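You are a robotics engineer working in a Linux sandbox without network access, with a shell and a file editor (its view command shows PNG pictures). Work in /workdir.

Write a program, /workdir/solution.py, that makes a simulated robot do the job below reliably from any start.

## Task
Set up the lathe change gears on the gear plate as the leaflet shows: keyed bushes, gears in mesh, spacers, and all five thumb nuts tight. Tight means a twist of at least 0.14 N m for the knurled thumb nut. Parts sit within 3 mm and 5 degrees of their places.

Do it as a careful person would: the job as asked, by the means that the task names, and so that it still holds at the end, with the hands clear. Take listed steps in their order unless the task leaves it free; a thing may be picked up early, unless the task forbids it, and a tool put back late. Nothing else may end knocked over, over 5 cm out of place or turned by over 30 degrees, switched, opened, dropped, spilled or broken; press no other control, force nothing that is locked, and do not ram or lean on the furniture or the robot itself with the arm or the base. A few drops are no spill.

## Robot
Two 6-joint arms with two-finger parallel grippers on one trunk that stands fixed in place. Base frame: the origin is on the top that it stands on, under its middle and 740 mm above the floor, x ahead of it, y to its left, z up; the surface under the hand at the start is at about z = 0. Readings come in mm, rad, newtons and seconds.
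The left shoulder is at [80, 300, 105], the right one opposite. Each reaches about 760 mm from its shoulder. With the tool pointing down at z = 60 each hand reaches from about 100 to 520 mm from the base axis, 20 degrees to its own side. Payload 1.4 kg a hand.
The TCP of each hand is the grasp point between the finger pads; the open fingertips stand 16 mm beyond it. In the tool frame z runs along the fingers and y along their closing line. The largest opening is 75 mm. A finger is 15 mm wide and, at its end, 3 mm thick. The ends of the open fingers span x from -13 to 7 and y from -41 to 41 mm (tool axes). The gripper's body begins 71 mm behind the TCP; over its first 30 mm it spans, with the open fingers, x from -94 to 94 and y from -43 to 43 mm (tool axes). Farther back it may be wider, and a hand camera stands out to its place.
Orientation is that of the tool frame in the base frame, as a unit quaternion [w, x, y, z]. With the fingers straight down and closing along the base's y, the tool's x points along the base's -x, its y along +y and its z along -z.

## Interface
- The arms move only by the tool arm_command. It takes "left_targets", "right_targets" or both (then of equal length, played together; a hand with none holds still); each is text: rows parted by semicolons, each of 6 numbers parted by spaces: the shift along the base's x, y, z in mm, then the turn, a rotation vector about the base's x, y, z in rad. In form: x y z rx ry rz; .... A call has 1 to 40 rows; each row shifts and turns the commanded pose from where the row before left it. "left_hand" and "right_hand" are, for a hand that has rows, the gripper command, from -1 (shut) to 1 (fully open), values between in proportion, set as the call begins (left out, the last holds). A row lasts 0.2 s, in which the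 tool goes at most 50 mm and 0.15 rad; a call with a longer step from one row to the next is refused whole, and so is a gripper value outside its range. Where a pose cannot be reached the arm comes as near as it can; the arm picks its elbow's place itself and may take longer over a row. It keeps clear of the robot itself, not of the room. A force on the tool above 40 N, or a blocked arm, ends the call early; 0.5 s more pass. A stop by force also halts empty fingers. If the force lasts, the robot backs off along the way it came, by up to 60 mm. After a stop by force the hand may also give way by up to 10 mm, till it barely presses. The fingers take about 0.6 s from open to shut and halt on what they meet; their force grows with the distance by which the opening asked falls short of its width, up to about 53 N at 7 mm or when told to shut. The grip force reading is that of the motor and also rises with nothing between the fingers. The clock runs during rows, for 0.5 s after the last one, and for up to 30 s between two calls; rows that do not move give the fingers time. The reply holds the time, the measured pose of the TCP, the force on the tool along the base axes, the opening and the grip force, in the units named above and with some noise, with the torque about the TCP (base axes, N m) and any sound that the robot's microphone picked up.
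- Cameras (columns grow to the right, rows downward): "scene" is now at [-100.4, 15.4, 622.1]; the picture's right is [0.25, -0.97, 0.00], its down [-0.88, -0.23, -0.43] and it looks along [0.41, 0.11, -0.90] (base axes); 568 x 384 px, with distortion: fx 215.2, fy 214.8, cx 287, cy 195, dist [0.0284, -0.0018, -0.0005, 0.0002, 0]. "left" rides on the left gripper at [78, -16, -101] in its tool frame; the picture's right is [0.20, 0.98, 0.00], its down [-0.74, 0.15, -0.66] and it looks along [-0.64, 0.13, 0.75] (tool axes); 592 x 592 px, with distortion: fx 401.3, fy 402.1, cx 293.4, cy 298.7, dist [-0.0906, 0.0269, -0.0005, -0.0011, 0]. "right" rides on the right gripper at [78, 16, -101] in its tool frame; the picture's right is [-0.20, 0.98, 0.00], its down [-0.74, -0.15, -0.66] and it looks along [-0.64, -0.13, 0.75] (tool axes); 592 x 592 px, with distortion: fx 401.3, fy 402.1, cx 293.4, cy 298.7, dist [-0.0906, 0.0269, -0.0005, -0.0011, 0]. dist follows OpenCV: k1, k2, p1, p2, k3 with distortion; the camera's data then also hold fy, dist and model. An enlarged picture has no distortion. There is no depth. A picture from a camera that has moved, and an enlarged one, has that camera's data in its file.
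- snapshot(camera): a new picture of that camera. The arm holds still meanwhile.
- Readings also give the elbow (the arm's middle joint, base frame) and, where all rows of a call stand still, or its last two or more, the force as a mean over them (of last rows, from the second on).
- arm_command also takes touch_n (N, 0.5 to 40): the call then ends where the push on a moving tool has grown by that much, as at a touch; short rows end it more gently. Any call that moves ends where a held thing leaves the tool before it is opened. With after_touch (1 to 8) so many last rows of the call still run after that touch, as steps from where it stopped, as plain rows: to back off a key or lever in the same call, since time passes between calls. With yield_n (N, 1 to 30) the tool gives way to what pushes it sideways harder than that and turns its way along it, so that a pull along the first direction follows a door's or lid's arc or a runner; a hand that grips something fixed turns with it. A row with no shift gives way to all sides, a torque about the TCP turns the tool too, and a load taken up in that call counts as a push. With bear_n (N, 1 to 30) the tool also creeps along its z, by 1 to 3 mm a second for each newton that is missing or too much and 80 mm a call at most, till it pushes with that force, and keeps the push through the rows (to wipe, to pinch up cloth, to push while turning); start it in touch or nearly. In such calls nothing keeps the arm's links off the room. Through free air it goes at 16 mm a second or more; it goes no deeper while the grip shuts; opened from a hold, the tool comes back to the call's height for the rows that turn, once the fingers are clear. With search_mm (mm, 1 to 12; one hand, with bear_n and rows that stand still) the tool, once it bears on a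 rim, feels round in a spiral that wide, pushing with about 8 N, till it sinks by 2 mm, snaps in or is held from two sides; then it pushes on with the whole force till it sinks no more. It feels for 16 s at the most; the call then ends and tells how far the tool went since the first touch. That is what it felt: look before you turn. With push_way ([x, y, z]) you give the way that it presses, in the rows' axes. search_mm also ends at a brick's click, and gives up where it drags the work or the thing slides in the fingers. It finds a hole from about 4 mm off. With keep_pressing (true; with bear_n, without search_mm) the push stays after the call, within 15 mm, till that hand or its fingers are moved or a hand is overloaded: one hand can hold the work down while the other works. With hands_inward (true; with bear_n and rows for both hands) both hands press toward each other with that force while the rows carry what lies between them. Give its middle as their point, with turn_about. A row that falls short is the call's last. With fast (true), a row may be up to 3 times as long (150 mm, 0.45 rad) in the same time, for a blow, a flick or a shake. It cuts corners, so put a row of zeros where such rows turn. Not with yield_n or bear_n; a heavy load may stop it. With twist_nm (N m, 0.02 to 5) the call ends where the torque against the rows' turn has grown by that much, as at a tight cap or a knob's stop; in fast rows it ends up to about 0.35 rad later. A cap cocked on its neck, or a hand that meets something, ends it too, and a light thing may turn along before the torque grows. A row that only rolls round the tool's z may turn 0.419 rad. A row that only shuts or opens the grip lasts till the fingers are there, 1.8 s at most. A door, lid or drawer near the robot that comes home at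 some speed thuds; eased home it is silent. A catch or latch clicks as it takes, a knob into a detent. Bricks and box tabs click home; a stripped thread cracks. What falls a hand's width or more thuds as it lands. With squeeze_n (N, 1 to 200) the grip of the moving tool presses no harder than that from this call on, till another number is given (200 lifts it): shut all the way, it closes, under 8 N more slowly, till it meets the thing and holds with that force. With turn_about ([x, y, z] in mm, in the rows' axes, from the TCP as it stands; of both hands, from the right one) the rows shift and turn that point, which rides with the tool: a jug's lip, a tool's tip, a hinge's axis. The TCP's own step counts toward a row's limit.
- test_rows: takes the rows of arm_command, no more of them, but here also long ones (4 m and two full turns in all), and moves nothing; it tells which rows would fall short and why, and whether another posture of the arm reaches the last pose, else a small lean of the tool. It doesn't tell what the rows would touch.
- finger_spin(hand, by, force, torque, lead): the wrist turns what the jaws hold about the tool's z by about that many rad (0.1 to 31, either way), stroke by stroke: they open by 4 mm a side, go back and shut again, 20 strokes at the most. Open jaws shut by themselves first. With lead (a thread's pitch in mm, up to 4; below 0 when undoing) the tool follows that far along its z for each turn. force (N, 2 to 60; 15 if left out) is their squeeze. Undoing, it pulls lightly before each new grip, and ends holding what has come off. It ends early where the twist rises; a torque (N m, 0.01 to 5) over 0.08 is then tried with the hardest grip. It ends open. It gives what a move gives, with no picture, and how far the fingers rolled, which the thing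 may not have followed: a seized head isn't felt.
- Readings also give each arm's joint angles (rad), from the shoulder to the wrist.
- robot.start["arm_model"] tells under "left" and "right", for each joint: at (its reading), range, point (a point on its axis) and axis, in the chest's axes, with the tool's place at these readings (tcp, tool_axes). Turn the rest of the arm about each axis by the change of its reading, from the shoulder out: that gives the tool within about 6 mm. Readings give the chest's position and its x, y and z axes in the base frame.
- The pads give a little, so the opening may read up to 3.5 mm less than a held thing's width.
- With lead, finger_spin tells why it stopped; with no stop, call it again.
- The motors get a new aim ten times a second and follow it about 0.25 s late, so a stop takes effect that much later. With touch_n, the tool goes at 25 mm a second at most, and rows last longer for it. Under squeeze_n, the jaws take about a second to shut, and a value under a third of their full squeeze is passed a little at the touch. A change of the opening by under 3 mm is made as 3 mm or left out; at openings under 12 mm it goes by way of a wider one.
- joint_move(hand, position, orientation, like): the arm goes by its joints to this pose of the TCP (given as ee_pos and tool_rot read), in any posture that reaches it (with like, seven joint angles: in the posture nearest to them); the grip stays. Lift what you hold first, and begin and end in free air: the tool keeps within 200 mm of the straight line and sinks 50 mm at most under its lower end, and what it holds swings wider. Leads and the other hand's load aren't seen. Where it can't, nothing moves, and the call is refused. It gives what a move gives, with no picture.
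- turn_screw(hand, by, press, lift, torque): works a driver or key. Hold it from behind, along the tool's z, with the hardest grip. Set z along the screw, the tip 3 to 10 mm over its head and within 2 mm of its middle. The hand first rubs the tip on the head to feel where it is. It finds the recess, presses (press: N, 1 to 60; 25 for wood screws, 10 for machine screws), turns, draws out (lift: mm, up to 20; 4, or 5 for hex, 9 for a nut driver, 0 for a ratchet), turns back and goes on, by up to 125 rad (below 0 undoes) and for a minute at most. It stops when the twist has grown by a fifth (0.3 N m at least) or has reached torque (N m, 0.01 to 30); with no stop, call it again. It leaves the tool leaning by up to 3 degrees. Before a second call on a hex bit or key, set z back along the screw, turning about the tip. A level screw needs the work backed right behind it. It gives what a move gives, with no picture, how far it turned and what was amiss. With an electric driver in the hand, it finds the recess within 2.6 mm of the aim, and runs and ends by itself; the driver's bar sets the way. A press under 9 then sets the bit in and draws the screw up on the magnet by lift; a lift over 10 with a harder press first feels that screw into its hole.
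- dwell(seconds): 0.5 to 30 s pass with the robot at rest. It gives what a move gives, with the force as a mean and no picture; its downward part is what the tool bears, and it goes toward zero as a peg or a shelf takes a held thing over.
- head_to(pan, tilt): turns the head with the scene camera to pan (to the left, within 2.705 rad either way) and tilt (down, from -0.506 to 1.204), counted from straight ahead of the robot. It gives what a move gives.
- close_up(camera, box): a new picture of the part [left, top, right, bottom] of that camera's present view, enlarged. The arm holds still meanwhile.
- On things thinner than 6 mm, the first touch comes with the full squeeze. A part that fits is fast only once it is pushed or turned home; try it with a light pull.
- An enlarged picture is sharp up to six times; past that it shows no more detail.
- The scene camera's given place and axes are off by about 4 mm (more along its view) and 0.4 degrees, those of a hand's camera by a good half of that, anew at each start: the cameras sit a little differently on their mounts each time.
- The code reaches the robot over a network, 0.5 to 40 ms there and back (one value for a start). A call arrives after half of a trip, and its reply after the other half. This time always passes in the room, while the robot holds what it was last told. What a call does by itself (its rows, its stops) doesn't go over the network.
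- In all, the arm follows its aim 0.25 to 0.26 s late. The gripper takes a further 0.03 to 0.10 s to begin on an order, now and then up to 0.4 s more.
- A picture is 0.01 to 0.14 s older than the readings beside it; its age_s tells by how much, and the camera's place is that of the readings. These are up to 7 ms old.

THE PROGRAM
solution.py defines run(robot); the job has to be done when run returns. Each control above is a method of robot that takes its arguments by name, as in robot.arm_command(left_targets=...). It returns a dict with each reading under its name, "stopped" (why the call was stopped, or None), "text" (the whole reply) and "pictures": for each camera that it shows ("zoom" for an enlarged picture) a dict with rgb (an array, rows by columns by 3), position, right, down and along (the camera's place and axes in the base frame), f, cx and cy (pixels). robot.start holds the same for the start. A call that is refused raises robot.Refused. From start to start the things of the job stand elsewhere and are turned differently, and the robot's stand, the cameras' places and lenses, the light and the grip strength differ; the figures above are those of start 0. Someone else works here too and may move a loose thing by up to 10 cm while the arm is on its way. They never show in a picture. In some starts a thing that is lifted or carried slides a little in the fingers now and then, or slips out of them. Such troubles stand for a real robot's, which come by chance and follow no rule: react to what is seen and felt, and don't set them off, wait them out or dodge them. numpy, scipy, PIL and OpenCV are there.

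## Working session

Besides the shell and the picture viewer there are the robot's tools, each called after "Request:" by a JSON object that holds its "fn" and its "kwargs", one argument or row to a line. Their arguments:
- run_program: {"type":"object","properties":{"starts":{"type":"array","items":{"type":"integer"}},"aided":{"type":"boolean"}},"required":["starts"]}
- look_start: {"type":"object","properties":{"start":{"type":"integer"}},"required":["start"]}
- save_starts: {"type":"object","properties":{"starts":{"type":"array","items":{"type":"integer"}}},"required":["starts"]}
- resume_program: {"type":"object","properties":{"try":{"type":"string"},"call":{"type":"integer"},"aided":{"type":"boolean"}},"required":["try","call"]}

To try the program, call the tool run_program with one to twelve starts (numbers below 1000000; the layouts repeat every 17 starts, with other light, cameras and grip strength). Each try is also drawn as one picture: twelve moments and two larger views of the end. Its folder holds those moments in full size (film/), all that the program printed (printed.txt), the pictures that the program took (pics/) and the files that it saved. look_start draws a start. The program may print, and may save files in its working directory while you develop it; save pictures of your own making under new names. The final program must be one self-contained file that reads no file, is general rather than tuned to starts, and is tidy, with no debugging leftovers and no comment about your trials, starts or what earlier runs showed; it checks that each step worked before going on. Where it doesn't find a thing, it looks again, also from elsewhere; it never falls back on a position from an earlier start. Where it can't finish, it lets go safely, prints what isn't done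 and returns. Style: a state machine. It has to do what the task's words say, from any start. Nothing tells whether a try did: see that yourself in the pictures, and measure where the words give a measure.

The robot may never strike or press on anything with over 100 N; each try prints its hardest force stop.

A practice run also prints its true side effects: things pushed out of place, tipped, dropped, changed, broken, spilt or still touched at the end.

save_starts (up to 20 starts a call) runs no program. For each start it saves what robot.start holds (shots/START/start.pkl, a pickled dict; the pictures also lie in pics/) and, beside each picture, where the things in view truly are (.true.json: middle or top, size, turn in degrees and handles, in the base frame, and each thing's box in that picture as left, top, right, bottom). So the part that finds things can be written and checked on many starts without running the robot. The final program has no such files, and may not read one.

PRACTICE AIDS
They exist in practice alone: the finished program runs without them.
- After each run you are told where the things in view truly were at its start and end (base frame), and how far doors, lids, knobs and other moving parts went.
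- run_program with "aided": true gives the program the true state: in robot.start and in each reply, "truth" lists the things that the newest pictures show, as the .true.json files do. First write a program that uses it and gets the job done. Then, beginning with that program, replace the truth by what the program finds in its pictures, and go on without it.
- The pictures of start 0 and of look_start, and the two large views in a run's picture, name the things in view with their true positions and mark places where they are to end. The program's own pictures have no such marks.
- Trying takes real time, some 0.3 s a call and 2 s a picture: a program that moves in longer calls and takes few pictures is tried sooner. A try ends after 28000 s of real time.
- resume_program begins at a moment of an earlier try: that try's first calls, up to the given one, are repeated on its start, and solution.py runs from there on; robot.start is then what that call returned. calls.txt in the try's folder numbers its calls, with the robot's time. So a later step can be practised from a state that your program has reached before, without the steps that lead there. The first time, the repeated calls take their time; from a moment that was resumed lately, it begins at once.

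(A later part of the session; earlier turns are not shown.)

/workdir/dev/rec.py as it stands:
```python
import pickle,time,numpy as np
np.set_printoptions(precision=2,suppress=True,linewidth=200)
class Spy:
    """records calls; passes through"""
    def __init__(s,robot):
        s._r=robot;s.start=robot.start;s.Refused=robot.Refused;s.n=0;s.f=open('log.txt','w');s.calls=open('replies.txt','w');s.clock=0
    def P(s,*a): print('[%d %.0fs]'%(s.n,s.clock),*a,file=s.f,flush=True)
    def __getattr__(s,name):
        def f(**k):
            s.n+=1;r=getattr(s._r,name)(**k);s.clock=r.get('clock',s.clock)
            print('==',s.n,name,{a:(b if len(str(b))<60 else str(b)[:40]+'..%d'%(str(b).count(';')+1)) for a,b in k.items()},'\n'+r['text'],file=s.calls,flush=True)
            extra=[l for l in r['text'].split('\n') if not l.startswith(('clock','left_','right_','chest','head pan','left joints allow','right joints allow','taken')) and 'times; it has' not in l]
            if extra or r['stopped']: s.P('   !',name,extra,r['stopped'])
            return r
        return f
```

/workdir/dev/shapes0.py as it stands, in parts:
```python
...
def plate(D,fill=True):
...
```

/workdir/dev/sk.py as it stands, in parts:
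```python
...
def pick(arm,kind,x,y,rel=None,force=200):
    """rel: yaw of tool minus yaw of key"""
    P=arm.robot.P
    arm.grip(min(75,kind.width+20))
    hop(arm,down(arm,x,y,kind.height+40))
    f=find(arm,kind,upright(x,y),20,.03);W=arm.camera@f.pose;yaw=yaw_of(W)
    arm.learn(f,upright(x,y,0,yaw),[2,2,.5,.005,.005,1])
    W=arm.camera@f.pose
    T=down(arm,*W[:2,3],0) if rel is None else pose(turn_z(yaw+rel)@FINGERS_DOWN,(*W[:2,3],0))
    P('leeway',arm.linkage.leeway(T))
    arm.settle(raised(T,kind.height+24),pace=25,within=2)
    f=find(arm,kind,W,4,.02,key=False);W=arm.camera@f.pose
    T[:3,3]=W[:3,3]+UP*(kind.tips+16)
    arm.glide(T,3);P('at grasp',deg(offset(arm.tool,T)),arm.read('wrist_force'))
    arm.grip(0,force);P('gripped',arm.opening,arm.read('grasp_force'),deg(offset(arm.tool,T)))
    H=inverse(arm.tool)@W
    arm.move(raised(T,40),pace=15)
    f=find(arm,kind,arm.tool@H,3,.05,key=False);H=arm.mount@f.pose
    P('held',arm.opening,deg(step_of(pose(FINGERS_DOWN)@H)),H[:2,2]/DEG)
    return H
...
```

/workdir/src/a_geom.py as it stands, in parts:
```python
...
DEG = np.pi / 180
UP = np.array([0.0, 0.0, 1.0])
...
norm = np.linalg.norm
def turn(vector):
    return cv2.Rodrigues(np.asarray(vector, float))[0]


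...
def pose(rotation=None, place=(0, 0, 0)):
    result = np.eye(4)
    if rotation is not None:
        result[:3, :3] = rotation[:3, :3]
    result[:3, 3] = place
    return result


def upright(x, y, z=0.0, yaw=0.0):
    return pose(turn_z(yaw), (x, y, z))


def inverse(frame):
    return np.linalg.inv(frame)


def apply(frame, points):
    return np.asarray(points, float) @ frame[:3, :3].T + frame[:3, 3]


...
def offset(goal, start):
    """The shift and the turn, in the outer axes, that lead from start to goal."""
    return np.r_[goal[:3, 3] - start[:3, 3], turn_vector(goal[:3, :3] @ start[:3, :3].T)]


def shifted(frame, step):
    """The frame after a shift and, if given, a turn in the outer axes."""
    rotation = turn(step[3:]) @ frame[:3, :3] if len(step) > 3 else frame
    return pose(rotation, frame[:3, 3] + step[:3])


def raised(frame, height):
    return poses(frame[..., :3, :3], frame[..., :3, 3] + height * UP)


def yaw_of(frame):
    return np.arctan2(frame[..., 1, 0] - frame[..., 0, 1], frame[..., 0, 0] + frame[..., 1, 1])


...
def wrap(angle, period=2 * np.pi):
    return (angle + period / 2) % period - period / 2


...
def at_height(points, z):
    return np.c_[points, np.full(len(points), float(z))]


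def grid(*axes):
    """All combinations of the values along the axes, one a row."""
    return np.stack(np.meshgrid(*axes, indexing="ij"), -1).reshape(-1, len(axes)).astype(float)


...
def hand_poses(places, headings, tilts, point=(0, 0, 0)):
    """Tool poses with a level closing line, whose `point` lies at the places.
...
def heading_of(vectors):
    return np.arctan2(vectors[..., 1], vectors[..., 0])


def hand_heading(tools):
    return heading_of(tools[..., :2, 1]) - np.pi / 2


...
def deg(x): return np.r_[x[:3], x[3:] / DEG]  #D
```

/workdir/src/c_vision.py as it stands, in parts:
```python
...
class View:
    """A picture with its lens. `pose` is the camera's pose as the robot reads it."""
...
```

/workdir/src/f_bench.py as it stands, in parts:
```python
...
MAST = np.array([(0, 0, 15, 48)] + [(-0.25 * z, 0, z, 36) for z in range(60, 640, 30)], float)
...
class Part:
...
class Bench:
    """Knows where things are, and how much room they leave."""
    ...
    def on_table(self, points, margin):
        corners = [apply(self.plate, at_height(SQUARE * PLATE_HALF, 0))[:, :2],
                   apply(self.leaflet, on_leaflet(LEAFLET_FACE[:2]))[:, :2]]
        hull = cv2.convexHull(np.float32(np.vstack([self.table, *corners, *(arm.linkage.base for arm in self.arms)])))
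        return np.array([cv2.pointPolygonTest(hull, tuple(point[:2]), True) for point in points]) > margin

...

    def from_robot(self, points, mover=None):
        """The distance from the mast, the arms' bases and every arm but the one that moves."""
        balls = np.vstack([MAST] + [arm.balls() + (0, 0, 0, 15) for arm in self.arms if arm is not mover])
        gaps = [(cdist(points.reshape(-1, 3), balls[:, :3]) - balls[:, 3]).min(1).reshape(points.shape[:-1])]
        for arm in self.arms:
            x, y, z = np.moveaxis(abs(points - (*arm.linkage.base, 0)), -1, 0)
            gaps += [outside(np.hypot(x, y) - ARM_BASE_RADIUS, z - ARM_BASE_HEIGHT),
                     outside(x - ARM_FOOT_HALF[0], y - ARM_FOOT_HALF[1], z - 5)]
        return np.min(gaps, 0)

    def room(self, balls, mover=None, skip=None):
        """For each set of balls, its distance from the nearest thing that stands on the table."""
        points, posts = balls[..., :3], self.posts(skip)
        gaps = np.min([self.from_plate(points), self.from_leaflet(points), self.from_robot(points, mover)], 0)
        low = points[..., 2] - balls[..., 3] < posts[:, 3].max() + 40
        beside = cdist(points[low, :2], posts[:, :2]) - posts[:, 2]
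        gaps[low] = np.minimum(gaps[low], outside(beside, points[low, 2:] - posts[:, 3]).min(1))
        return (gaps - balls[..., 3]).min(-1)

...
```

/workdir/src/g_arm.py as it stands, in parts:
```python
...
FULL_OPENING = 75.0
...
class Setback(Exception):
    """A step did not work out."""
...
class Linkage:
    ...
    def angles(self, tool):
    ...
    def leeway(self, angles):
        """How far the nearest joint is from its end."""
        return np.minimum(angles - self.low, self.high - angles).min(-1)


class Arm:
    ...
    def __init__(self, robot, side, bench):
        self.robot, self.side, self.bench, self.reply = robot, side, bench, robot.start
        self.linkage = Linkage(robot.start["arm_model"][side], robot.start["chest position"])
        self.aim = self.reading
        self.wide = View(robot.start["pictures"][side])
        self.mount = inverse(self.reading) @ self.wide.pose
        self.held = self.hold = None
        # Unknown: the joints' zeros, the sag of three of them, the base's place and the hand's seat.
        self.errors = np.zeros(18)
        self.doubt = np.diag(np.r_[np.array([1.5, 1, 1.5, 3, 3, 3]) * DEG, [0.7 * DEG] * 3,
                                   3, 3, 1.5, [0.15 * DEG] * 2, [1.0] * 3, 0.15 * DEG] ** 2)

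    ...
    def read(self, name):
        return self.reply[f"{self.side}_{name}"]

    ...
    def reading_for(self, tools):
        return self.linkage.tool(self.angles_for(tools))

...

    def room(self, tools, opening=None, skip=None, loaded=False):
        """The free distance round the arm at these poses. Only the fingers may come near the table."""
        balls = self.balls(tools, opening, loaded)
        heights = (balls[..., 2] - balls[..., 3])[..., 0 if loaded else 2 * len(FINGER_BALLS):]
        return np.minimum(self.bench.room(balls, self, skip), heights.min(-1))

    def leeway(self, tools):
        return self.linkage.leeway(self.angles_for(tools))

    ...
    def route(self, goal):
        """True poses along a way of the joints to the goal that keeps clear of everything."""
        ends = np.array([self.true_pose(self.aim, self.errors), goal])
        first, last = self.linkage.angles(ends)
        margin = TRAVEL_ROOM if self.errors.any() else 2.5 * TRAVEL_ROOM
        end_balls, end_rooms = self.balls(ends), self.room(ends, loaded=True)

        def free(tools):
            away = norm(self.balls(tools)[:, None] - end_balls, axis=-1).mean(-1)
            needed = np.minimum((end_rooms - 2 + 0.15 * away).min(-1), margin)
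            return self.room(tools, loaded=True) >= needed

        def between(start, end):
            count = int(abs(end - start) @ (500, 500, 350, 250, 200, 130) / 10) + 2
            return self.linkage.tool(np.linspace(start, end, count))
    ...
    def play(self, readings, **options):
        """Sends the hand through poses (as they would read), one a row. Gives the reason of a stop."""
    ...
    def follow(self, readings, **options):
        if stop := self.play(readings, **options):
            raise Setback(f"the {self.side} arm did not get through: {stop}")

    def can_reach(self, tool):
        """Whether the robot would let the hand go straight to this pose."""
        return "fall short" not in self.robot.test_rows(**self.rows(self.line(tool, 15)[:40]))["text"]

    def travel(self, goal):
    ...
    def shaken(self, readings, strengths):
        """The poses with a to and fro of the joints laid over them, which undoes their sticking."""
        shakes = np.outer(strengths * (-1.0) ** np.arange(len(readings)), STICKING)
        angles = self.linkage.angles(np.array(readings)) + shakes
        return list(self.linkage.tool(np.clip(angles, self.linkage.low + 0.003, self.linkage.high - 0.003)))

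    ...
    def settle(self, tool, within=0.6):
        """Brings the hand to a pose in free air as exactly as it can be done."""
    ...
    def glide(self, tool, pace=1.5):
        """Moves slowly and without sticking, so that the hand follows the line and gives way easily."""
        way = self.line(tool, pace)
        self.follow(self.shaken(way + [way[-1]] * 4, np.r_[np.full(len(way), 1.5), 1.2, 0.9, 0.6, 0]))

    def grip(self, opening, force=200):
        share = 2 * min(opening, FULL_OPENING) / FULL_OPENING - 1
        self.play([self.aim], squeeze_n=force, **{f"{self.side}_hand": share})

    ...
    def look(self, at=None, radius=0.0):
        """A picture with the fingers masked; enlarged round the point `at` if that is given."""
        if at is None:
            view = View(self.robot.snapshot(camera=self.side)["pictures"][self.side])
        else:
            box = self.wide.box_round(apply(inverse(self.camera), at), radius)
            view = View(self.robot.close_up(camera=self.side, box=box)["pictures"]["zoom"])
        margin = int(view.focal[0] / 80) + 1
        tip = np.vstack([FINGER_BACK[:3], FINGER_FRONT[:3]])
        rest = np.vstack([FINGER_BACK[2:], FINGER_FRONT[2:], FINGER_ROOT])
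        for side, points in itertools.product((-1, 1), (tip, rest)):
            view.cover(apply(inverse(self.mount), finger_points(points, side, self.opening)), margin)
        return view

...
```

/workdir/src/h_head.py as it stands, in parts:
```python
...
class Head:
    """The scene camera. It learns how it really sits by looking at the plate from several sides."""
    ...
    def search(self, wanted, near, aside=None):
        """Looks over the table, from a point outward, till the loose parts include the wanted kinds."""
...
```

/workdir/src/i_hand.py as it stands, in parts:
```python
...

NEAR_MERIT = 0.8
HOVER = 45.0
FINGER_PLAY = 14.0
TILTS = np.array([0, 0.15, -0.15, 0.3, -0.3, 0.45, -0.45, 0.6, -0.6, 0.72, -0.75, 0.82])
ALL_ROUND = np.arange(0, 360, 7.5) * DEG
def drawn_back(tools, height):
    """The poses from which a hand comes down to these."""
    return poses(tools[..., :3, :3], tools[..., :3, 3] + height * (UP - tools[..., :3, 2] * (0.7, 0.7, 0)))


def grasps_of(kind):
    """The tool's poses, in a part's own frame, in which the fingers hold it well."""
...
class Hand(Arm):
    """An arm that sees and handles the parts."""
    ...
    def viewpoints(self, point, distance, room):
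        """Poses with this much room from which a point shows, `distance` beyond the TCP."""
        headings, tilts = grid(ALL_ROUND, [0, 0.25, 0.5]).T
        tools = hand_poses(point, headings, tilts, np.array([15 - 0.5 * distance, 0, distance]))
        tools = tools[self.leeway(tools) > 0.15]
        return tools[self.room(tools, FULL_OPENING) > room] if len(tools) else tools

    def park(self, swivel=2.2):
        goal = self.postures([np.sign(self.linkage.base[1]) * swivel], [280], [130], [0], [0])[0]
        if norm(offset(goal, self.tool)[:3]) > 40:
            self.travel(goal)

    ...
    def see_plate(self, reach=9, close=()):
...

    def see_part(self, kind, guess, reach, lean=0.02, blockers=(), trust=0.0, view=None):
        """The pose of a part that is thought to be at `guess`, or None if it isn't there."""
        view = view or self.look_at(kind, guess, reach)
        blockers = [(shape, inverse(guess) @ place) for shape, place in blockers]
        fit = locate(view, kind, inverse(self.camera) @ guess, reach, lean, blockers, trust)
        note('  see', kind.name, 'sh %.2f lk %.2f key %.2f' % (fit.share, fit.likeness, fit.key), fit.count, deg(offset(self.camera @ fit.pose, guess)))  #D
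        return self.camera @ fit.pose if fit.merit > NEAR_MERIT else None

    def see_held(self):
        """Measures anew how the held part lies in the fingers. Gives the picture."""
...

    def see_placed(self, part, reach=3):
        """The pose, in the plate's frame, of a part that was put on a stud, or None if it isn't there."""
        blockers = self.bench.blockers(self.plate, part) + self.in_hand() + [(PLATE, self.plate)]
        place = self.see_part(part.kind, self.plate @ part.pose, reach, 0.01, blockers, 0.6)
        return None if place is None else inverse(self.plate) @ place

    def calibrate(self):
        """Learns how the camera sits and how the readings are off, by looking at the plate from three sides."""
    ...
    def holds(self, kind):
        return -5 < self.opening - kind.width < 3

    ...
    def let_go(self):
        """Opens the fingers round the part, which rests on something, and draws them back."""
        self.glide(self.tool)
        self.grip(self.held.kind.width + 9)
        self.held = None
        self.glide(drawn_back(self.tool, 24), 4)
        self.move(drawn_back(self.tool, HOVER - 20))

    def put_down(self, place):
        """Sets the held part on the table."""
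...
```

```bash
cd /workdir; python3 - <<'E'
s=open('src/f_bench.py').read()
s=s.replace('''    def from_robot(self, points, mover=None):
        """The distance from the mast, the arms' bases and every arm but the one that moves."""
        balls = np.vstack([MAST] + [arm.balls() + (0, 0, 0, 15) for arm in self.arms if arm is not mover])
''','''    def from_robot(self, points, others=()):
        """The distance from the mast, the arms' bases and other sets of balls."""
        balls = np.vstack([MAST, *others])
''')
s=s.replace("def room(self, balls, mover=None, skip=None):","def room(self, balls, skip=None, others=()):").replace("self.from_robot(points, mover)","self.from_robot(points, others)")
open('src/f_bench.py','w').write(s)
s=open('src/g_arm.py').read()
s=s.replace("def room(self, tools, opening=None, skip=None, loaded=False):","def room(self, tools, opening=None, skip=None, loaded=False, others=()):").replace("self.bench.room(balls, self, skip)","self.bench.room(balls, skip, others)")
s=s.replace("""        end_balls, end_rooms = self.balls(ends), self.room(ends, loaded=True)
""","""        others = [arm.balls() + (0, 0, 0, 15) for arm in self.bench.arms if arm is not self]
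        end_balls, end_rooms = self.balls(ends), self.room(ends, loaded=True, others=others)
""").replace("return self.room(tools, loaded=True) >= needed","return self.room(tools, loaded=True, others=others) >= needed")
s=s.replace("""        margin = int(view.focal[0] / 80) + 1
""","""        if abs(deg(offset(view.pose, self.reading @ self.mount0))).max() > 0.25: note('  picture pose differs', deg(offset(view.pose, self.reading @ self.mount0)))  #D
        margin = int(view.focal[0] / 80) + 1
""").replace("""        self.held = self.hold = None
""","""        self.mount0 = self.mount  #D
        self.held = self.hold = None
""")
open('src/g_arm.py','w').write(s)
s=open('src/i_hand.py').read()
s=s.replace('''blockers=(), trust=0.0, view=None):
        """The pose of a part that is thought to be at `guess`, or None if it isn't there."""''','''blockers=(), trust=0.0, view=None, with_key=False):
        """The pose of a part that is thought to be at `guess`, or None if it doesn't show there."""''')
s=s.replace("if fit.merit > NEAR_MERIT else None","if fit.merit > NEAR_MERIT and (fit.key > CLEAR_KEY or not with_key) else None")
s=s.replace("NEAR_MERIT = 0.8\n","NEAR_MERIT = 0.8\nCLEAR_KEY = 0.5\n")
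s=s.replace("def see_placed(self, part, reach=3):","def see_placed(self, part, reach=3, with_key=False):").replace("0.01, blockers, 0.6)","0.01, blockers, 0.6, with_key=with_key)")
open('src/i_hand.py','w').write(s)
E
cat > src/j_stud.py <<'E'
from i_hand import *
# ---------------------------------------------------------------- work on a stud

LOWER = PLATE_TOP + FLANGE
UPPER = LOWER + GEAR_HEIGHT
BUSH_TOP = PLATE_TOP + BUSH_HEIGHT
THREAD_START = 57.0
THREAD_PITCH = 1.25
TIGHTENING = 0.26         # N m beyond the friction of the wrist


@dataclass
class Step:
    kind: Kind
    stud: int
    seat: float               # the height of the part's underside when it is home
    mate: int = None          # the stud with the gear that this one has to mesh with

    def __str__(self):
        return f"{self.kind.name} on stud {self.stud + 1}"

    def place(self, yaw, height=None):
        return upright(*STUDS[self.stud], self.seat if height is None else height, yaw)

    def meshed(self, yaw, stud, teeth, other_yaw):
        """The yaw nearest to this one in which the gear meshes with one on another stud."""
        line = heading_of(STUDS[stud] - STUDS[self.stud])
        phase = (line - yaw) * self.kind.teeth + (line + np.pi - other_yaw) * teeth
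        return yaw + wrap(phase - np.pi) / self.kind.teeth


STEPS = [*(Step(BUSH, stud, PLATE_TOP) for stud in range(5)),
         Step(GEARS[24], 2, LOWER), Step(GEARS[25], 1, LOWER, mate=2), Step(GEARS[22], 0, LOWER, mate=1),
         Step(GEARS[27], 4, LOWER), Step(GEARS[20], 3, LOWER, mate=4),
         Step(GEARS[28], 3, UPPER), Step(GEARS[26], 2, UPPER, mate=3),
         *(Step(SPACER, stud, UPPER) for stud in (0, 1, 4)),
         *(Step(NUT, stud, SHOULDER) for stud in range(5))]


class Fitting:
    """One hand putting one step's part on its stud. Heights and yaws are the part's, in the plate's frame."""

    def __init__(self, hand, step):
        self.hand, self.step, self.bench = hand, step, hand.bench
        self.yaw = 0.0
        self.headings = self.free_headings()

    # ---- planning

    def upright_tools(self, plate, headings, height):
        grasp = grasps_of(self.step.kind)[0]
        return hand_poses(apply(plate, (*STUDS[self.step.stud], height)), headings, 0, inverse(grasp)[:3, 3])

    def free_headings(self):
        """For a nut the widest sweep of the hand over the stud, clockwise; else all headings, best first."""
        swivel = heading_of(apply(self.bench.plate, (*STUDS[self.step.stud], 0))[:2] - self.hand.linkage.base)
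        headings = swivel + np.linspace(1.8, -1.8, 37)
        efforts = self.hand.effort(self.upright_tools(self.bench.plate, headings, self.step.seat),
                                   self.step.kind.width + FINGER_PLAY)
        if self.step.kind is not NUT:
            return headings[np.argsort(efforts)]
        runs, count = ndimage.label(np.isfinite(efforts))
        return max((headings[runs == run + 1] for run in range(count)), key=len, default=headings[:1])

    def entry_yaws(self, grasps):
        """The yaw in which the part goes on, for each way of holding it."""
        if self.step.kind in (BUSH, NUT):
            return self.headings[0] - hand_heading(grasps) - yaw_of(self.bench.plate)
        return np.full(len(grasps), yaw_of(self.bench.stacks[self.step.stud][0].pose))

    def effort(self, grasps):
        """How awkward the step is for each way of holding the part."""
        places = np.array([self.step.place(yaw) for yaw in self.entry_yaws(grasps)])
        fit = -grasps[:, 2, 2] > np.cos(0.12 if self.step.kind is NUT else 0.42)
        efforts = np.full(len(grasps), np.inf)
        if len(self.headings) > 10 and fit.any():
            efforts[fit] = self.hand.effort((self.bench.plate @ places @ grasps)[fit], self.step.kind.width + 9)
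        return efforts

    # ---- lowering

    def tool_at(self, height, extra_yaw=0.0):
        return self.hand.plate @ self.step.place(self.yaw + extra_yaw, height) @ inverse(self.hand.hold)

    @property
    def part_pose(self):
        return inverse(self.hand.plate) @ self.hand.tool @ self.hand.hold

    @property
    def height(self):
        return self.part_pose[2, 3]

    def measure(self):
        self.hand.see_plate(close=[self.hand.see_held()])

    def align(self, height, within):
        for _ in range(3):
            self.hand.settle(self.tool_at(height), within)
            self.measure()
            miss = offset(self.part_pose, self.step.place(self.yaw, height))
            note(' align', height, deg(miss))  #D
            if norm(miss[:2]) < within and abs(miss[2]) < 1.5 and norm(miss[3:]) < 2 * within * DEG:
                return
        self.hand.settle(self.tool_at(height), within)

    def lower(self, bottom):
        """Lowers the part stage by stage, till it is at the bottom or is held up."""
        for height in np.r_[np.arange(self.height - 6, bottom + 2, -6), bottom]:
            self.hand.glide(self.tool_at(height))
            note(' lower %.1f' % height, deg(offset(self.part_pose, self.step.place(self.yaw, 0))), self.hand.read('wrist_force'))  #D
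            if self.height > height + 4:
                return

    def wiggle(self):
        """Rocks the part to and fro under a light push."""
        height, phases = self.height - 5, np.linspace(0, 2 * np.pi, 40)
        tools = [shifted(self.tool_at(height, 6 * DEG * np.sin(phase)),
                         2 * np.sin(phase / 2) * np.array([np.cos(5 * phase), np.sin(5 * phase), 0]))
                 for phase in phases]
        self.hand.follow(self.hand.shaken(self.hand.reading_for(np.array(tools)), 1.5 * (phases < 6.2)))
        note(' wiggled', deg(offset(self.part_pose, self.step.place(self.yaw, 0))))  #D

    def pass_down(self, top, bottom, find_yaw, within=0.5, push=0.0):
        """Brings the part from `top` down to `bottom`, anew and a little turned where it is held up."""
        for extra in np.array([0, 0, 2, -2]) * DEG:
            self.yaw = find_yaw() + extra
            self.align(top, within)
            self.lower(bottom - push)
            if self.height > bottom + 2:
                self.wiggle()
                self.lower(bottom - push)
            if self.height < bottom + 2:
                return
            self.hand.glide(self.tool_at(top), 2)
        raise Setback(f"the {self.step} doesn't go down")

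    def mesh_yaw(self):
        mate = self.bench.stacks[self.step.mate][-1]
        seen = self.hand.see_placed(mate)
        if seen is not None:
            mate.pose = upright(*mate.pose[:3, 3], yaw_of(seen))
        return self.step.meshed(self.yaw, self.step.mate, mate.kind.teeth, yaw_of(mate.pose))

    def put_on(self):
        """Carries the held part to the stud and lowers it as far as it goes."""
        hand, step = self.hand, self.step
        hand.plate = self.bench.plate
        entry = self.yaw = self.entry_yaws(inverse(hand.hold)[None])[0]
        hand.travel(self.tool_at(STUD_TOP + 24))
        if step.kind in (BUSH, NUT):
            self.pass_down(STUD_TOP + 4, THREAD_START if step.kind is NUT else step.seat, lambda: entry, push=4)
            return
        self.pass_down(STUD_TOP + 5, BUSH_TOP + 3, lambda: entry, within=2)
        if step.mate is None:
            self.pass_down(BUSH_TOP + 3, step.seat, lambda: entry, push=4)
        elif step.seat == UPPER:
            self.pass_down(BUSH_TOP + 3, step.seat, self.mesh_yaw, push=4)
        else:
            self.pass_down(BUSH_TOP + 3, UPPER + 3, lambda: entry)
            self.pass_down(UPPER + 3, step.seat, self.mesh_yaw, push=4)

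    def turn_for(self, later):
        """Turns the seated gear so that a later one finds both its teeth and its key."""
        key = yaw_of(self.bench.stacks[later.stud][-1].pose)
        self.yaw = self.step.meshed(self.yaw, later.stud, later.kind.teeth, key)
        self.align(self.step.seat + 1, 0.6)
        self.lower(self.step.seat - 2)

    # ---- screwing

    def twist(self, headings, height, **options):
        """Turns the hand over the stud through these headings."""
        return self.hand.play(list(self.hand.reading_for(self.upright_tools(self.hand.plate, headings, height))),
                              **options)

    @property
    def torque(self):
        return self.hand.read("moment")[2]

    def screw_down(self):
        """Turns the held nut down its thread, stroke by stroke, till it is tight."""
        hand = self.hand
        first, last = self.headings[[0, -1]]
        sweep = np.linspace(first, last, int((first - last) / 0.14) + 2)
        height, free_torques = min(self.height, THREAD_START), []
        for _ in range(int(60 / (first - last))):
            start = hand_heading(hand.tool)
            hand.glide(self.upright_tools(hand.plate, first, height - 2))
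            stop = self.twist(sweep[1:], height - 2, twist_nm=0.15)
            turned = (start - hand_heading(hand.tool) + 0.5) % (2 * np.pi) - 0.5
            height = max(height - THREAD_PITCH * turned / (2 * np.pi), SHOULDER)
            note(' stroke', stop, '%.2f h %.1f tq %.3f' % (turned, height, self.torque), hand.opening, deg(offset(hand.tool, self.upright_tools(hand.plate, hand_heading(hand.tool), height))))  #D
            if stop and self.tighten(first - turned, last, height, np.median(free_torques or [0.1])):
                return
            if not stop:
                free_torques.append(self.torque)
            height = self.grip_anew(height)
        raise Setback(f"the {self.step} doesn't get tight")

    def tighten(self, heading, last, height, friction):
        """Turns on in small steps till the nut bears the tightening torque, or the sweep is used up."""
        for angle in np.arange(heading, last, -0.1):
            self.twist(np.array([angle - 0.05, angle - 0.1]), height - 1)
            note('  tighten %.2f tq %.3f' % (wrap(hand_heading(self.hand.tool) - heading), self.torque), friction, self.hand.opening)  #D
            if self.torque - friction > TIGHTENING:
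                return True
        return False

    def grip_anew(self, height):
        """Opens, turns back, looks how high the nut is and grips it again. Gives that height."""
        hand, nut = self.hand, self.hand.held
        hand.glide(hand.tool)
        hand.grip(NUT.width + FINGER_PLAY)
        hand.held = None
        first = self.headings[0]
        now = first - (first - hand_heading(hand.tool) + 0.5) % (2 * np.pi) + 0.5
        if stop := self.twist(np.linspace(now, first, int(abs(first - now) / 0.4) + 2)[1:], height + 2, fast=True):
            raise Setback(f"the hand didn't turn back: {stop}")
        hand.settle(self.upright_tools(hand.plate, first, height), 0.8)
        seen = hand.see_placed(Part(NUT, self.step.place(0, height)))
        if seen is None:
            raise Setback(f"the {self.step} is gone")
        note(' nut at', seen[:3, 3] - (*STUDS[self.step.stud], 0))  #D
        hand.grip(0)
        hand.held = nut
        return seen[2, 3]
E
cat > src/k_job.py <<'E'
from j_stud import *
# ---------------------------------------------------------------- the job

DETOUR = 2.5              # the effort of setting a part down and taking it again
PATIENCE = 8              # setbacks that one step may have


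class Job:
    """A state machine: each state is a method that gives the next state, or None at the end."""

    def __init__(self, robot):
        self.robot, self.bench = robot, Bench()
        self.head = Head(robot, self.bench)
        self.hands = self.bench.arms = [Hand(robot, side, self.bench) for side in ("left", "right")]
        self.steps = list(STEPS)
        self.hand = self.part = self.grasp = None
        self.fittings = {}
        self.setbacks = self.looks = 0
        self.state = self.find_fixtures

    def run(self):
        while self.state:
            checkpoint(self)  #D
            try:
                self.state = self.state()
            except (Setback, self.robot.Refused) as setback:
                print(f"Setback: {setback}")
                note('SETBACK', setback)  #D
                self.setbacks += 1
                self.state = self.recover if self.setbacks < PATIENCE else self.give_up
        print("Not done: " + ", ".join(map(str, self.steps)) if self.steps else "The gear train is set up.")

    # ---- helpers

    @property
    def step(self):
        return self.steps[0]

    @property
    def wanted(self):
        return Counter(step.kind for step in self.steps)

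    @property
    def missing(self):
        return self.wanted - Counter(part.kind for part in self.bench.loose)

    def use(self, hand):
        """Makes this the working hand; the other one gets out of its way."""
        for other in self.hands:
            if other is not hand:
                other.park()
        self.hand = hand
        if not hand.calibrated:
            hand.calibrate()

    def options(self, part):
        """The best way to take a part with each hand: (effort, hand, grasp, whether it can go straight on)."""
        grasps = grasps_of(part.kind)
        if part.pose[2, 3] > PLATE_TOP / 2:
            grasps = grasps[grasps[:, 2, 2] < -0.999]
        onward = {hand: self.fittings[hand].effort(grasps) for hand in self.hands}
        detour = min(efforts.min() for efforts in onward.values()) + DETOUR
        for hand in self.hands:
            efforts = hand.effort(part.pose @ grasps, part.kind.width + FINGER_PLAY, part)
            efforts += np.minimum(onward[hand], detour) + 0.2 * (hand is not self.hand)
            for tried in part.tried:
                efforts += 4 * np.exp(-8 * ((part.pose @ grasps - tried)[:, :3, :3] ** 2).sum((1, 2)))
            best = efforts.argmin()
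            yield efforts[best], hand, grasps[best], onward[hand][best] < detour

    def free_place(self):
        """A place on the table for the held part, from where it can go straight on its stud."""
        hand, kind = self.hand, self.hand.held.kind
        spots = at_height(grid(np.arange(0, 520, 20), np.arange(-520, 520, 20)), 0)
        room = self.bench.room(at_height(spots + 5 * UP, kind.radius)[:, None])
        reaches = {other: abs(norm(spots[:, :2] - other.linkage.base, axis=1) - 300) / 100 for other in self.hands}
        builder = min(self.hands, key=lambda other: self.fittings[other].effort(grasps_of(kind)).min())
        drawbacks = reaches[hand] ** 2 + reaches[builder] ** 2 + 60 / np.clip(room, 1, 60)
        drawbacks[(room < 14) | ~self.bench.on_table(spots, kind.radius)] = np.inf
        for spot in spots[np.argsort(drawbacks)][:min(np.isfinite(drawbacks).sum(), 120):3]:
            places = np.array([upright(*spot, yaw) for yaw in ALL_ROUND[::3]])
            efforts = hand.effort(places @ inverse(hand.hold), kind.width + FINGER_PLAY)
            for place in places[np.argsort(efforts)][:np.isfinite(efforts).sum()]:
                effort, _, _, straight = min(self.options(Part(kind, place)), key=lambda option: option[0])
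                if straight and np.isfinite(effort):
                    return place
        raise Setback(f"there is no free place for the {kind.name}")

    # ---- states

    def find_fixtures(self):
        for pan in (0.0, 0.6, -0.6, 1.2, -1.2):
            if self.head.find_fixtures():
                return self.clear_view
            self.head.turn(pan, 1.0)
        print("The gear plate or the leaflet is not to be seen.")
        return None

    def clear_view(self):
        for hand in self.hands:
            hand.park()
        self.head.calibrate()
        return self.survey

    def survey(self):
        """Seeks the parts that are still needed and whose places aren't known."""
        near = (self.part.pose if self.part else self.bench.plate)[:3, 3]
        for swivel, aside in ((2.2, None), (2.2, 1.7), (2.2, -1.7), (1.3, None)):
            if self.missing:
                for hand in self.hands:
                    hand.park(swivel)
                self.head.search(self.wanted, near, aside)
        if self.missing[self.step.kind] == self.wanted[self.step.kind]:
            raise Setback(f"no {self.step.kind.name} is to be seen")
        return self.begin_step

    def begin_step(self):
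        self.fittings = {hand: Fitting(hand, self.step) for hand in self.hands}
        self.looks = 0
        return self.choose if self.step.kind in (BUSH, NUT) else self.read_key

    def read_key(self):
        """Looks which way the key of the step's bush points."""
        bush = self.bench.stacks[self.step.stud][0]
        place = self.bench.plate @ bush.pose
        self.use(min(self.hands, key=lambda hand: norm(hand.linkage.base - self.bench.plate[:2, 3])))
        tools = self.hand.viewpoints(raised(place, 20)[:3, 3], 52, 10)
        facing = np.cos(hand_heading(tools) - yaw_of(place)) + 0.2 / self.hand.leeway(tools)
        facing += 4 * abs(tools[:, 2, 2] + np.cos(0.25))
        for tool in tools[np.argsort(facing)][::12]:
            self.hand.travel(tool)
            self.hand.grip(FULL_OPENING)
            self.hand.see_plate()
            seen = self.hand.see_placed(bush, with_key=True)
            if seen is not None:
                note(' key', wrap(yaw_of(seen) - yaw_of(bush.pose)) / DEG, wrap(yaw_of(seen) - yaw_of(self.bench.stacks[self.step.stud][-1].pose)) / DEG)  #D
                bush.pose = upright(*bush.pose[:3, 3], yaw_of(seen))
                return self.choose
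        raise Setback(f"the key on stud {self.step.stud + 1} doesn't show")

    def choose(self):
        """Picks the part, the hand and the grasp."""
        options = [(*option, part) for part in self.bench.loose if part.kind is self.step.kind
                   for option in self.options(part)]
        if not options:
            return self.survey
        effort, hand, self.grasp, self.straight, self.part = min(options, key=lambda option: option[0])
        note(' choice', hand.side, '%.1f' % effort, self.straight, self.part.pose[:3, 3], hand.linkage.angles(self.part.pose @ self.grasp), 'tilt %.2f' % np.arcsin(-self.grasp[2, 0]))  #D
        if np.isinf(effort):
            raise Setback(f"no {self.step.kind.name} is within reach")
        self.use(hand)
        return self.approach

    def approach(self):
        """Goes above the part and looks how it really lies."""
        hand, part = self.hand, self.part
        hand.travel(drawn_back(part.pose @ self.grasp, HOVER))
        hand.grip(part.kind.width + FINGER_PLAY)
        place = hand.see_part(part.kind, part.pose, 20, trust=0.3)
        if place is None:
            return self.forget
        change = offset(place, part.pose)
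        part.pose = upright(*place[:3, 3], yaw_of(place))
        self.looks += 1
        if self.looks > 12:
            raise Setback(f"there is no good way to take the {part.kind.name}")
        if norm(change[:2]) > 6 or abs(change[5]) > 6 * DEG:
            return self.choose
        if not hand.can_reach(part.pose @ self.grasp):
            part.tried.append(part.pose @ self.grasp)
            return self.choose
        return self.take

    def forget(self):
        self.bench.loose.remove(self.part)
        raise Setback(f"the {self.part.kind.name} is not where it was")

    def take(self):
        self.part.tried.append(self.part.pose @ self.grasp)
        if not self.hand.take(self.part, self.grasp):
            return self.forget
        self.hand.see_held()
        fits = np.isfinite(self.fittings[self.hand].effort(inverse(self.hand.hold)[None])[0])
        return self.put_on if self.straight and fits else self.set_aside

    def set_aside(self):
        place = self.free_place()
        note(' aside', place[:3, 3])  #D
        self.hand.put_down(place)
        return self.choose

    def put_on(self):
        fitting = self.fittings[self.hand]
        fitting.put_on()
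        if self.step.kind is NUT:
            return self.screw_down
        if self.step.seat == UPPER and self.steps[1].mate == self.step.stud:
            fitting.turn_for(self.steps[1])
        return self.check

    def screw_down(self):
        self.fittings[self.hand].screw_down()
        return self.check

    def check(self):
        """Lets go, and looks whether the part is home."""
        hand, step, part = self.hand, self.step, self.part
        hand.let_go()
        hand.grip(FULL_OPENING)
        hand.see_plate()
        seen = hand.see_placed(Part(step.kind, step.place(self.fittings[hand].yaw)), 5)
        part.pose = self.bench.plate @ (step.place(0) if seen is None else seen)
        if seen is None:
            raise Setback(f"the {step} doesn't show")
        note('PLACED', step, deg(offset(seen, step.place(self.fittings[hand].yaw))))  #D
        if norm(offset(seen, step.place(0))[:3]) > 2:
            self.bench.loose.append(part)
            raise Setback(f"the {step} is not home")
        stack = self.bench.stacks[step.stud]
        stack.append(Part(step.kind, step.place(yaw_of(seen))))
        if step.kind.keyed:
            stack[0].pose = step.place(yaw_of(seen), PLATE_TOP)
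        self.steps.pop(0)
        self.setbacks = 0
        return self.begin_step if self.steps else self.retire

    def recover(self):
        """Frees the working hand of what it holds, and begins the step again."""
        hand = self.hand
        if hand is None:
            return self.clear_view
        if hand.held and not hand.holds(hand.held.kind):
            hand.held.pose, hand.held = hand.tool, None
        if not hand.held:
            hand.grip(max(hand.opening, self.step.kind.width + 9))
        hand.glide(raised(hand.tool, np.clip(STUD_TOP + 45 - hand.tool[2, 3], 0, 70)), 3)
        if hand.held:
            hand.put_down(self.free_place())
        return self.survey

    def give_up(self):
        return None

    def retire(self):
        for hand in self.hands:
            hand.park()
        return None


def run(robot):
    Job(robot).run()
E
cat > dev/runner.py <<'E'
import os
os.environ['OMP_NUM_THREADS']=os.environ['OPENBLAS_NUM_THREADS']='1'
import sys,pickle,time,traceback,shutil,glob
if not os.path.exists('src'): shutil.copytree('/workdir/src','src',ignore=shutil.ignore_patterns('__pycache__'))
sys.path[:0]=[os.path.abspath('src')]
sys.dont_write_bytecode=True
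import a_geom
from rec import Spy
spy=None
def note(*a): spy.P(*a)
def checkpoint(job):
    spy.P('==',job.state.__name__,job.steps[0] if job.steps else '','t%d c%d'%(time.time()-t0,time.process_time()))
    os.makedirs('st',exist_ok=True)
    with open('st/%d_%s.pkl'%(spy.n,job.state.__name__),'wb') as f: Pk(f).dump(job)
    if os.path.exists('/workdir/tmp/stop') or hook(job): raise Halt()
class Halt(Exception): pass
hook=lambda job:False
a_geom.note=note;a_geom.checkpoint=checkpoint
from k_job import *
cv2.setNumThreads(1)
View.__getstate__=lambda s:{k:v for k,v in s.__dict__.items() if k not in('rgb','tone','maps','clear')}
def _set(s,d): s.__dict__.update(d);s.clear=np.ones(s.size[::-1],np.uint8)
View.__setstate__=_set
class Pk(pickle.Pickler):
    def persistent_id(s,o):
        if isinstance(o,Spy): return 'robot'
        if isinstance(o,Kind): return o.name
def load(path,robot):
    class Un(pickle.Unpickler):
        def persistent_load(s,i): return robot if i=='robot' else next(k for k in KINDS if k.name==i)
    return Un(open(path,'rb')).load()
def go(robot,resume=None,stop=None,prep=None):
    global spy,t0,hook
    spy=Spy(robot);t0=time.time()
    if stop: hook=stop
    if resume:
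        job=load(resume,spy);spy.n=int(os.path.basename(resume).split('_')[0])
    else: job=Job(spy)
    if prep: prep(job)
    try: job.run()
    except Halt: print('halted at',job.state.__name__,job.steps[:1] and job.steps[0])
    except Exception: spy.P(traceback.format_exc());print('CRASH')
E
cat > solution.py <<'E'
import sys; sys.path[:0]=['/workdir/dev']
import runner
def run(robot):
    runner.go(robot,stop=lambda j:j.setbacks>=2 or len(j.steps)<19)
E
cd dev; python3 -c "
from util import *
import a_geom;a_geom.checkpoint=None
from k_job import *
for k in (BUSH,NUT,GEARS[24],GEARS[25]):
    g=grasps_of(k);print(len(g),g[0][:3,3],inverse(g[0])[:3,3],g[11][:3,3],hand_heading(g[::12])[:5]/DEG)
"
```

```text
216 [-1.    0.   24.62] [-1.    0.   24.62] [-8.07  0.   23.04] [ 0.   7.5 15.  22.5 30. ]
576 [-1.    0.   19.12] [-1.    0.   19.12] [-8.07  0.   17.54] [ 0.   7.5 15.  22.5 30. ]
288 [ 0.13 -0.99 18.12] [-1.   -0.   18.12] [ 1.05 -8.   16.54] [-262.5 -247.5 -232.5 -217.5 -202.5]
600 [ 0.13 -0.99 18.12] [-1.   -0.   18.12] [ 1.01 -8.   16.54] [-262.8 -248.4 -234.  -219.6 -205.2]
```

Request:
{"fn": "run_program", "kwargs": {
  "starts": [0]
}}

```text
start 0: the program ran to its end; ended at 773 s after 560 calls; force stops 0; side effects: cg bush0 is still touched; picture: runs/016_start0/film.png
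truly, at the start (base frame, mm): keyed bush middle [294.0, -270.0, 14.0], turned -38.0 degrees; change gear middle [128.0, 513.0, 6.0], turned 17.0 degrees; gear spacer middle [378.0, -91.0, 6.0], turned 87.0 degrees; keyed bush middle [387.0, -207.0, 14.0], turned -148.0 degrees; change gear middle [441.0, 376.0, 6.0], turned 164.0 degrees; gear spacer middle [294.0, -90.0, 6.0], turned -117.0 degrees; keyed bush middle [444.0, 37.0, 14.0], turned -105.0 degrees; change gear middle [439.0, 157.0, 6.0], turned -119.0 degrees; change gear middle [256.0, 390.0, 6.0], turned -91.0 degrees; keyed bush middle [347.0, -283.0, 14.0], turned 150.0 degrees; change gear middle [321.0, 595.0, 6.0], turned -90.0 degrees; change gear middle [543.0, 391.0, 6.0], turned 28.0 degrees; keyed bush middle [460.0, -267.0, 14.0], turned 157.0 degrees; change gear middle [443.0, 542.0, 6.0], turned -8.0 degrees; gear spacer middle [412.0, -157.0, 6.0], turned 19.0 degrees; knurled thumb nut middle [139.0, -70.0, 8.0], turned -176.0 degrees
truly, at the end (base frame, mm): keyed bush middle [295.0, 253.0, 72.0], turned 25.0 degrees; change gear middle [128.0, 513.0, 6.0], turned 17.0 degrees; gear spacer middle [378.0, -91.0, 6.0], turned 87.0 degrees; keyed bush middle [387.0, -207.0, 14.0], turned -148.0 degrees; change gear middle [441.0, 376.0, 6.0], turned 164.0 degrees; gear spacer middle [294.0, -90.0, 6.0], turned -117.0 degrees; keyed bush middle [444.0, 37.0, 14.0], turned -105.0 degrees; change gear middle [439.0, 157.0, 6.0], turned -119.0 degrees; change gear middle [256.0, 390.0, 6.0], turned -91.0 degrees; keyed bush middle [347.0, -283.0, 14.0], turned 150.0 degrees; change gear middle [543.0, 391.0, 6.0], turned 28.0 degrees; keyed bush middle [460.0, -267.0, 14.0], turned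 157.0 degrees; change gear middle [443.0, 542.0, 6.0], turned -8.0 degrees; gear spacer middle [412.0, -157.0, 6.0], turned 19.0 degrees; knurled thumb nut middle [139.0, -70.0, 8.0], turned -176.0 degrees; knurled thumb nut middle [326.0, -177.0, 8.0], turned -53.0 degrees
Setback: the keyed bush on stud 1 doesn't go down
Setback: the keyed bush on stud 1 doesn't go down
halted at recover keyed bush on stud 1
```

```bash
cd /workdir; grep -v "found\|picture pose" runs/016_start0/log.txt | cut -c1-170 | head -75; grep -c "picture pose" runs/016_start0/log.txt;  grep "picture pose" runs/016_start0/log.txt | head -5; grep found runs/016_start0/log.txt | head -6
```

```text
[0 0s] == find_fixtures keyed bush on stud 1 t0 c0
[1 0s] fixtures 0.8633440514469454 0.7368421052631579
[1 0s] == clear_view keyed bush on stud 1 t3 c2
[6 12s] head 0.7722007722007722 [-0.2  -0.15  2.42  0.1   0.12  0.  ]
[9 14s] head 0.8601864181091877 [ 1.07  1.38 -0.25 -0.15 -0.1   0.03]
[12 16s] head 0.8150594451783355 [-0.04 -0.38 -0.77 -0.18  0.05  0.04]
[15 17s] head 0.8552278820375335 [-0.11 -0.03 -0.28 -0.15 -0.02  0.  ]
[15 17s] head seat [-1.43  0.65  0.86  0.08  0.22  0.03] [ 1.39  0.56  0.02 -0.  ]
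[15 17s] == survey keyed bush on stud 1 t24 c3
[151 134s] == begin_step keyed bush on stud 1 t256 c94
[151 134s] == choose keyed bush on stud 1 t256 c94
[151 134s]  choice right 5.4 False [ 293.6  -271.91    0.  ] [ 0.07  0.1   1.89  1.15 -0.    0.29] tilt 0.00
[156 145s] mount right 0.9634146341463414 [ 0.25  1.24  3.94 -0.28 -0.23  0.11]
[157 145s]   plate 0.88 615 [-28.36 -11.5   13.81  -0.88   5.32  -0.35]
[160 150s]   plate 0.85 662 [-0.95 -0.5   1.52  0.23 -0.05  0.07]
[163 156s]   plate 0.82 501 [-1.86  0.11  0.36  0.35  0.68  0.03]
[163 156s] errors [-0.77  0.56 -0.13  3.38 -2.78 -1.61  0.65 -0.03  0.34] [ 3.65  1.26  0.34 -0.   -0.   -0.23  0.01 -0.28 -0.  ]
[163 156s] == approach keyed bush on stud 1 t271 c94
[166 160s]   see keyed bush sh 0.82 lk 0.78 key 0.60 283 [ -7.71  -8.47   2.44  -0.46  -0.61 -26.4 ]
[166 160s] == choose keyed bush on stud 1 t274 c95
[166 160s]  choice right 5.1 False [ 285.89 -280.38    2.44] [ 0.05  0.07  1.92  1.16 -0.    0.21] tilt 0.00
[166 160s] == approach keyed bush on stud 1 t274 c95
[169 162s]   see keyed bush sh 0.84 lk 0.78 key 0.50 283 [-0.22 -0.25 -0.19 -0.54 -0.55  0.71]
[170 162s]    ! test_rows ['every row is in reach'] None
[170 162s] == take keyed bush on stud 1 t277 c95
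[172 165s]   see keyed bush sh 0.92 lk 0.82 key 0.77 282 [-0.22  0.56 -0.06 -0.57 -0.44  2.83]
[175 172s] at grasp [ 0.    0.21  0.03  0.33 -0.24  0.02]
[176 173s] gripped 14.3 53.0
[178 175s]   see keyed bush sh 0.78 lk 0.44 key 0.32 172 [-1.11  0.48  3.64 -1.19 -5.35  1.3 ]
[178 175s] == set_aside keyed bush on stud 1 t287 c95
[178 175s]  aside [160.  20.   0.]
[182 186s] down 6 5.433950606001801
[186 194s] == choose keyed bush on stud 1 t309 c95
[186 194s]  choice left 3.0 True [160.  20.   0.] [-1.24  0.33  1.61  1.21 -0.    0.07] tilt 0.00
[191 207s] mount left 0.9779116465863453 [ 2.02  1.37 -2.52 -0.44 -0.18  0.03]
[192 207s]   plate 0.87 643 [-4.86 -2.   -2.58 -1.98 -0.04  0.71]
[195 213s]   plate 0.82 517 [-1.29 -3.07 -0.26 -0.65  0.68 -0.17]
[198 220s]   plate 0.87 598 [-0.61  1.88  1.97  0.16 -0.3  -0.02]
[198 220s] errors [-0.62 -0.39  0.46 -1.73  0.55  0.32  0.14  0.    0.41] [-5.14 -1.98 -0.31  0.   -0.    0.88  0.36 -0.08 -0.  ]
[198 220s] == approach keyed bush on stud 1 t333 c96
[201 225s]   see keyed bush sh 0.87 lk 0.78 key 0.45 286 [-1.29 -2.48  3.91 -1.56 -0.09 -6.05]
[201 225s] == choose keyed bush on stud 1 t337 c96
[201 225s]  choice left 2.9 True [158.71  17.52   3.91] [-1.13  0.28  1.66  1.21  0.   -0.77] tilt 0.00
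[201 225s] == approach keyed bush on stud 1 t337 c97
[204 228s]   see keyed bush sh 0.90 lk 0.81 key 1.01 295 [ 1.27  0.76 -0.2  -0.78 -0.38 -1.28]
[205 228s]    ! test_rows ['every row is in reach'] None
[205 228s] == take keyed bush on stud 1 t340 c97
[207 231s]   see keyed bush sh 0.94 lk 0.80 key 0.45 292 [-0.23 -0.06 -0.58 -0.73 -0.26 -1.77]
[212 243s] at grasp [ 0.51  0.09  0.67 -0.08 -0.2   0.08]
[213 244s] gripped 14.3 53.1
[215 246s]   see keyed bush sh 0.82 lk 0.43 key 0.35 177 [-2.31  0.67  3.73 -1.51 -5.73  1.14]
[215 246s] == put_on keyed bush on stud 1 t352 c97
[221 258s]   see keyed bush sh 0.54 lk 0.30 key 0.67 193 [ 3.86  3.23 -8.94  1.1   0.92  5.23]
[222 258s]   plate 0.83 362 [ 0.41 -1.49 -1.06 -0.18  0.52 -0.15]
[222 258s]  align 64.6 [-4.08  5.1  -8.35 -1.05  0.56  5.52]
[227 269s]   see keyed bush sh 0.53 lk 0.29 key 0.66 189 [ 0.06 -0.   -0.07 -0.22 -0.12 -0.05]
[228 269s]   plate 0.88 326 [-0.55 -0.42 -0.37 -0.13  0.3   0.07]
[228 269s]  align 64.6 [ 0.98 -0.04  0.26 -0.04 -0.39 -0.38]
[230 272s]   see keyed bush sh 0.58 lk 0.29 key 0.63 191 [ 0.03 -0.05  0.09 -0.34 -0.7   0.21]
[231 272s]   plate 0.92 321 [-0.4  -0.2  -0.22 -0.08  0.16  0.09]
[231 272s]  align 64.6 [-0.22 -0.06  0.88  0.76 -0.15  0.61]
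[232 274s]  lower 59.5 [ 0.16  1.16 60.65  0.29 -0.04  0.03] [-1.5, -0.2, -0.8]
[233 277s]  lower 53.5 [-0.53  3.22 55.24  0.76 -0.06 -0.09] [-1.2, 0.1, 0.1]
[234 279s]  lower 47.5 [-0.61  2.85 47.52  0.5   0.12 -0.1 ] [0.8, -0.1, 0.0]
[235 282s]  lower 41.5 [-1.56  3.28 41.79  0.9   0.43 -0.21] [2.3, 0.4, 0.8]
[236 284s]  lower 35.5 [-1.6   3.63 36.01  0.92  0.32 -0.2 ] [1.1, -0.3, 0.2]
[237 286s]  lower 29.5 [-1.53  3.84 33.64  1.14  0.36 -0.08] [-0.3, 0.2, 2.2]
[238 295s]  wiggled [-1.93  3.82 32.03  1.    0.65 -1.04]
[239 296s]  lower 26.0 [-0.74  4.06 31.35  1.13  0.46 -0.45] [2.2, 0.2, 3.2]
[245 312s]   see keyed bush sh 0.60 lk 0.30 key 0.77 194 [ 0.15  0.05  0.04 -0.11 -0.82 -2.22]
[246 312s]   plate 0.90 314 [-0.28 -0.3  -0.3  -0.05  0.23  0.03]
[246 312s]  align 64.6 [-0.07 -1.1   0.58  0.75 -0.2  -2.15]
[250 320s]   see keyed bush sh 0.58 lk 0.30 key 0.68 191 [-0.04 -0.04 -0.02  0.2   0.36 -1.39]
[251 320s]   plate 0.86 323 [-0.73  0.09 -0.37  0.03  0.26  0.08]
[251 320s]  align 64.6 [ 0.8  -0.04 -0.65 -0.34  0.12 -1.41]
47
[157 145s]   picture pose differs [ 0.   -0.24 -0.57 -0.03  0.1   0.05]
[160 150s]   picture pose differs [ 0.    0.49  0.13  0.    0.06 -0.02]
[163 156s]   picture pose differs [ 0.32  0.42 -0.31 -0.28  0.15  0.05]
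[166 160s]   picture pose differs [-0.08 -0.16 -0.55  0.03 -0.09  0.02]
[169 162s]   picture pose differs [ 0.01  0.25 -0.27 -0.   -0.05 -0.02]
[16 17s]   found thumb nut 1.40 True [154.12 127.04  -3.67] 2
[16 17s]   found thumb nut 1.33 True [420.8   85.79  -0.15] 4
[16 17s]   found keyed bush 1.49 True [445.71  34.58  -2.5 ] -105
[16 17s]   found gear 24 1.38 True [438.95 154.97  -0.84] -119
[16 17s]   found spacer 0.98 True [437.36  35.17   2.08] 15
[17 17s]   found thumb nut 1.32 True [ 88.57 -21.81  -3.83] 2
```

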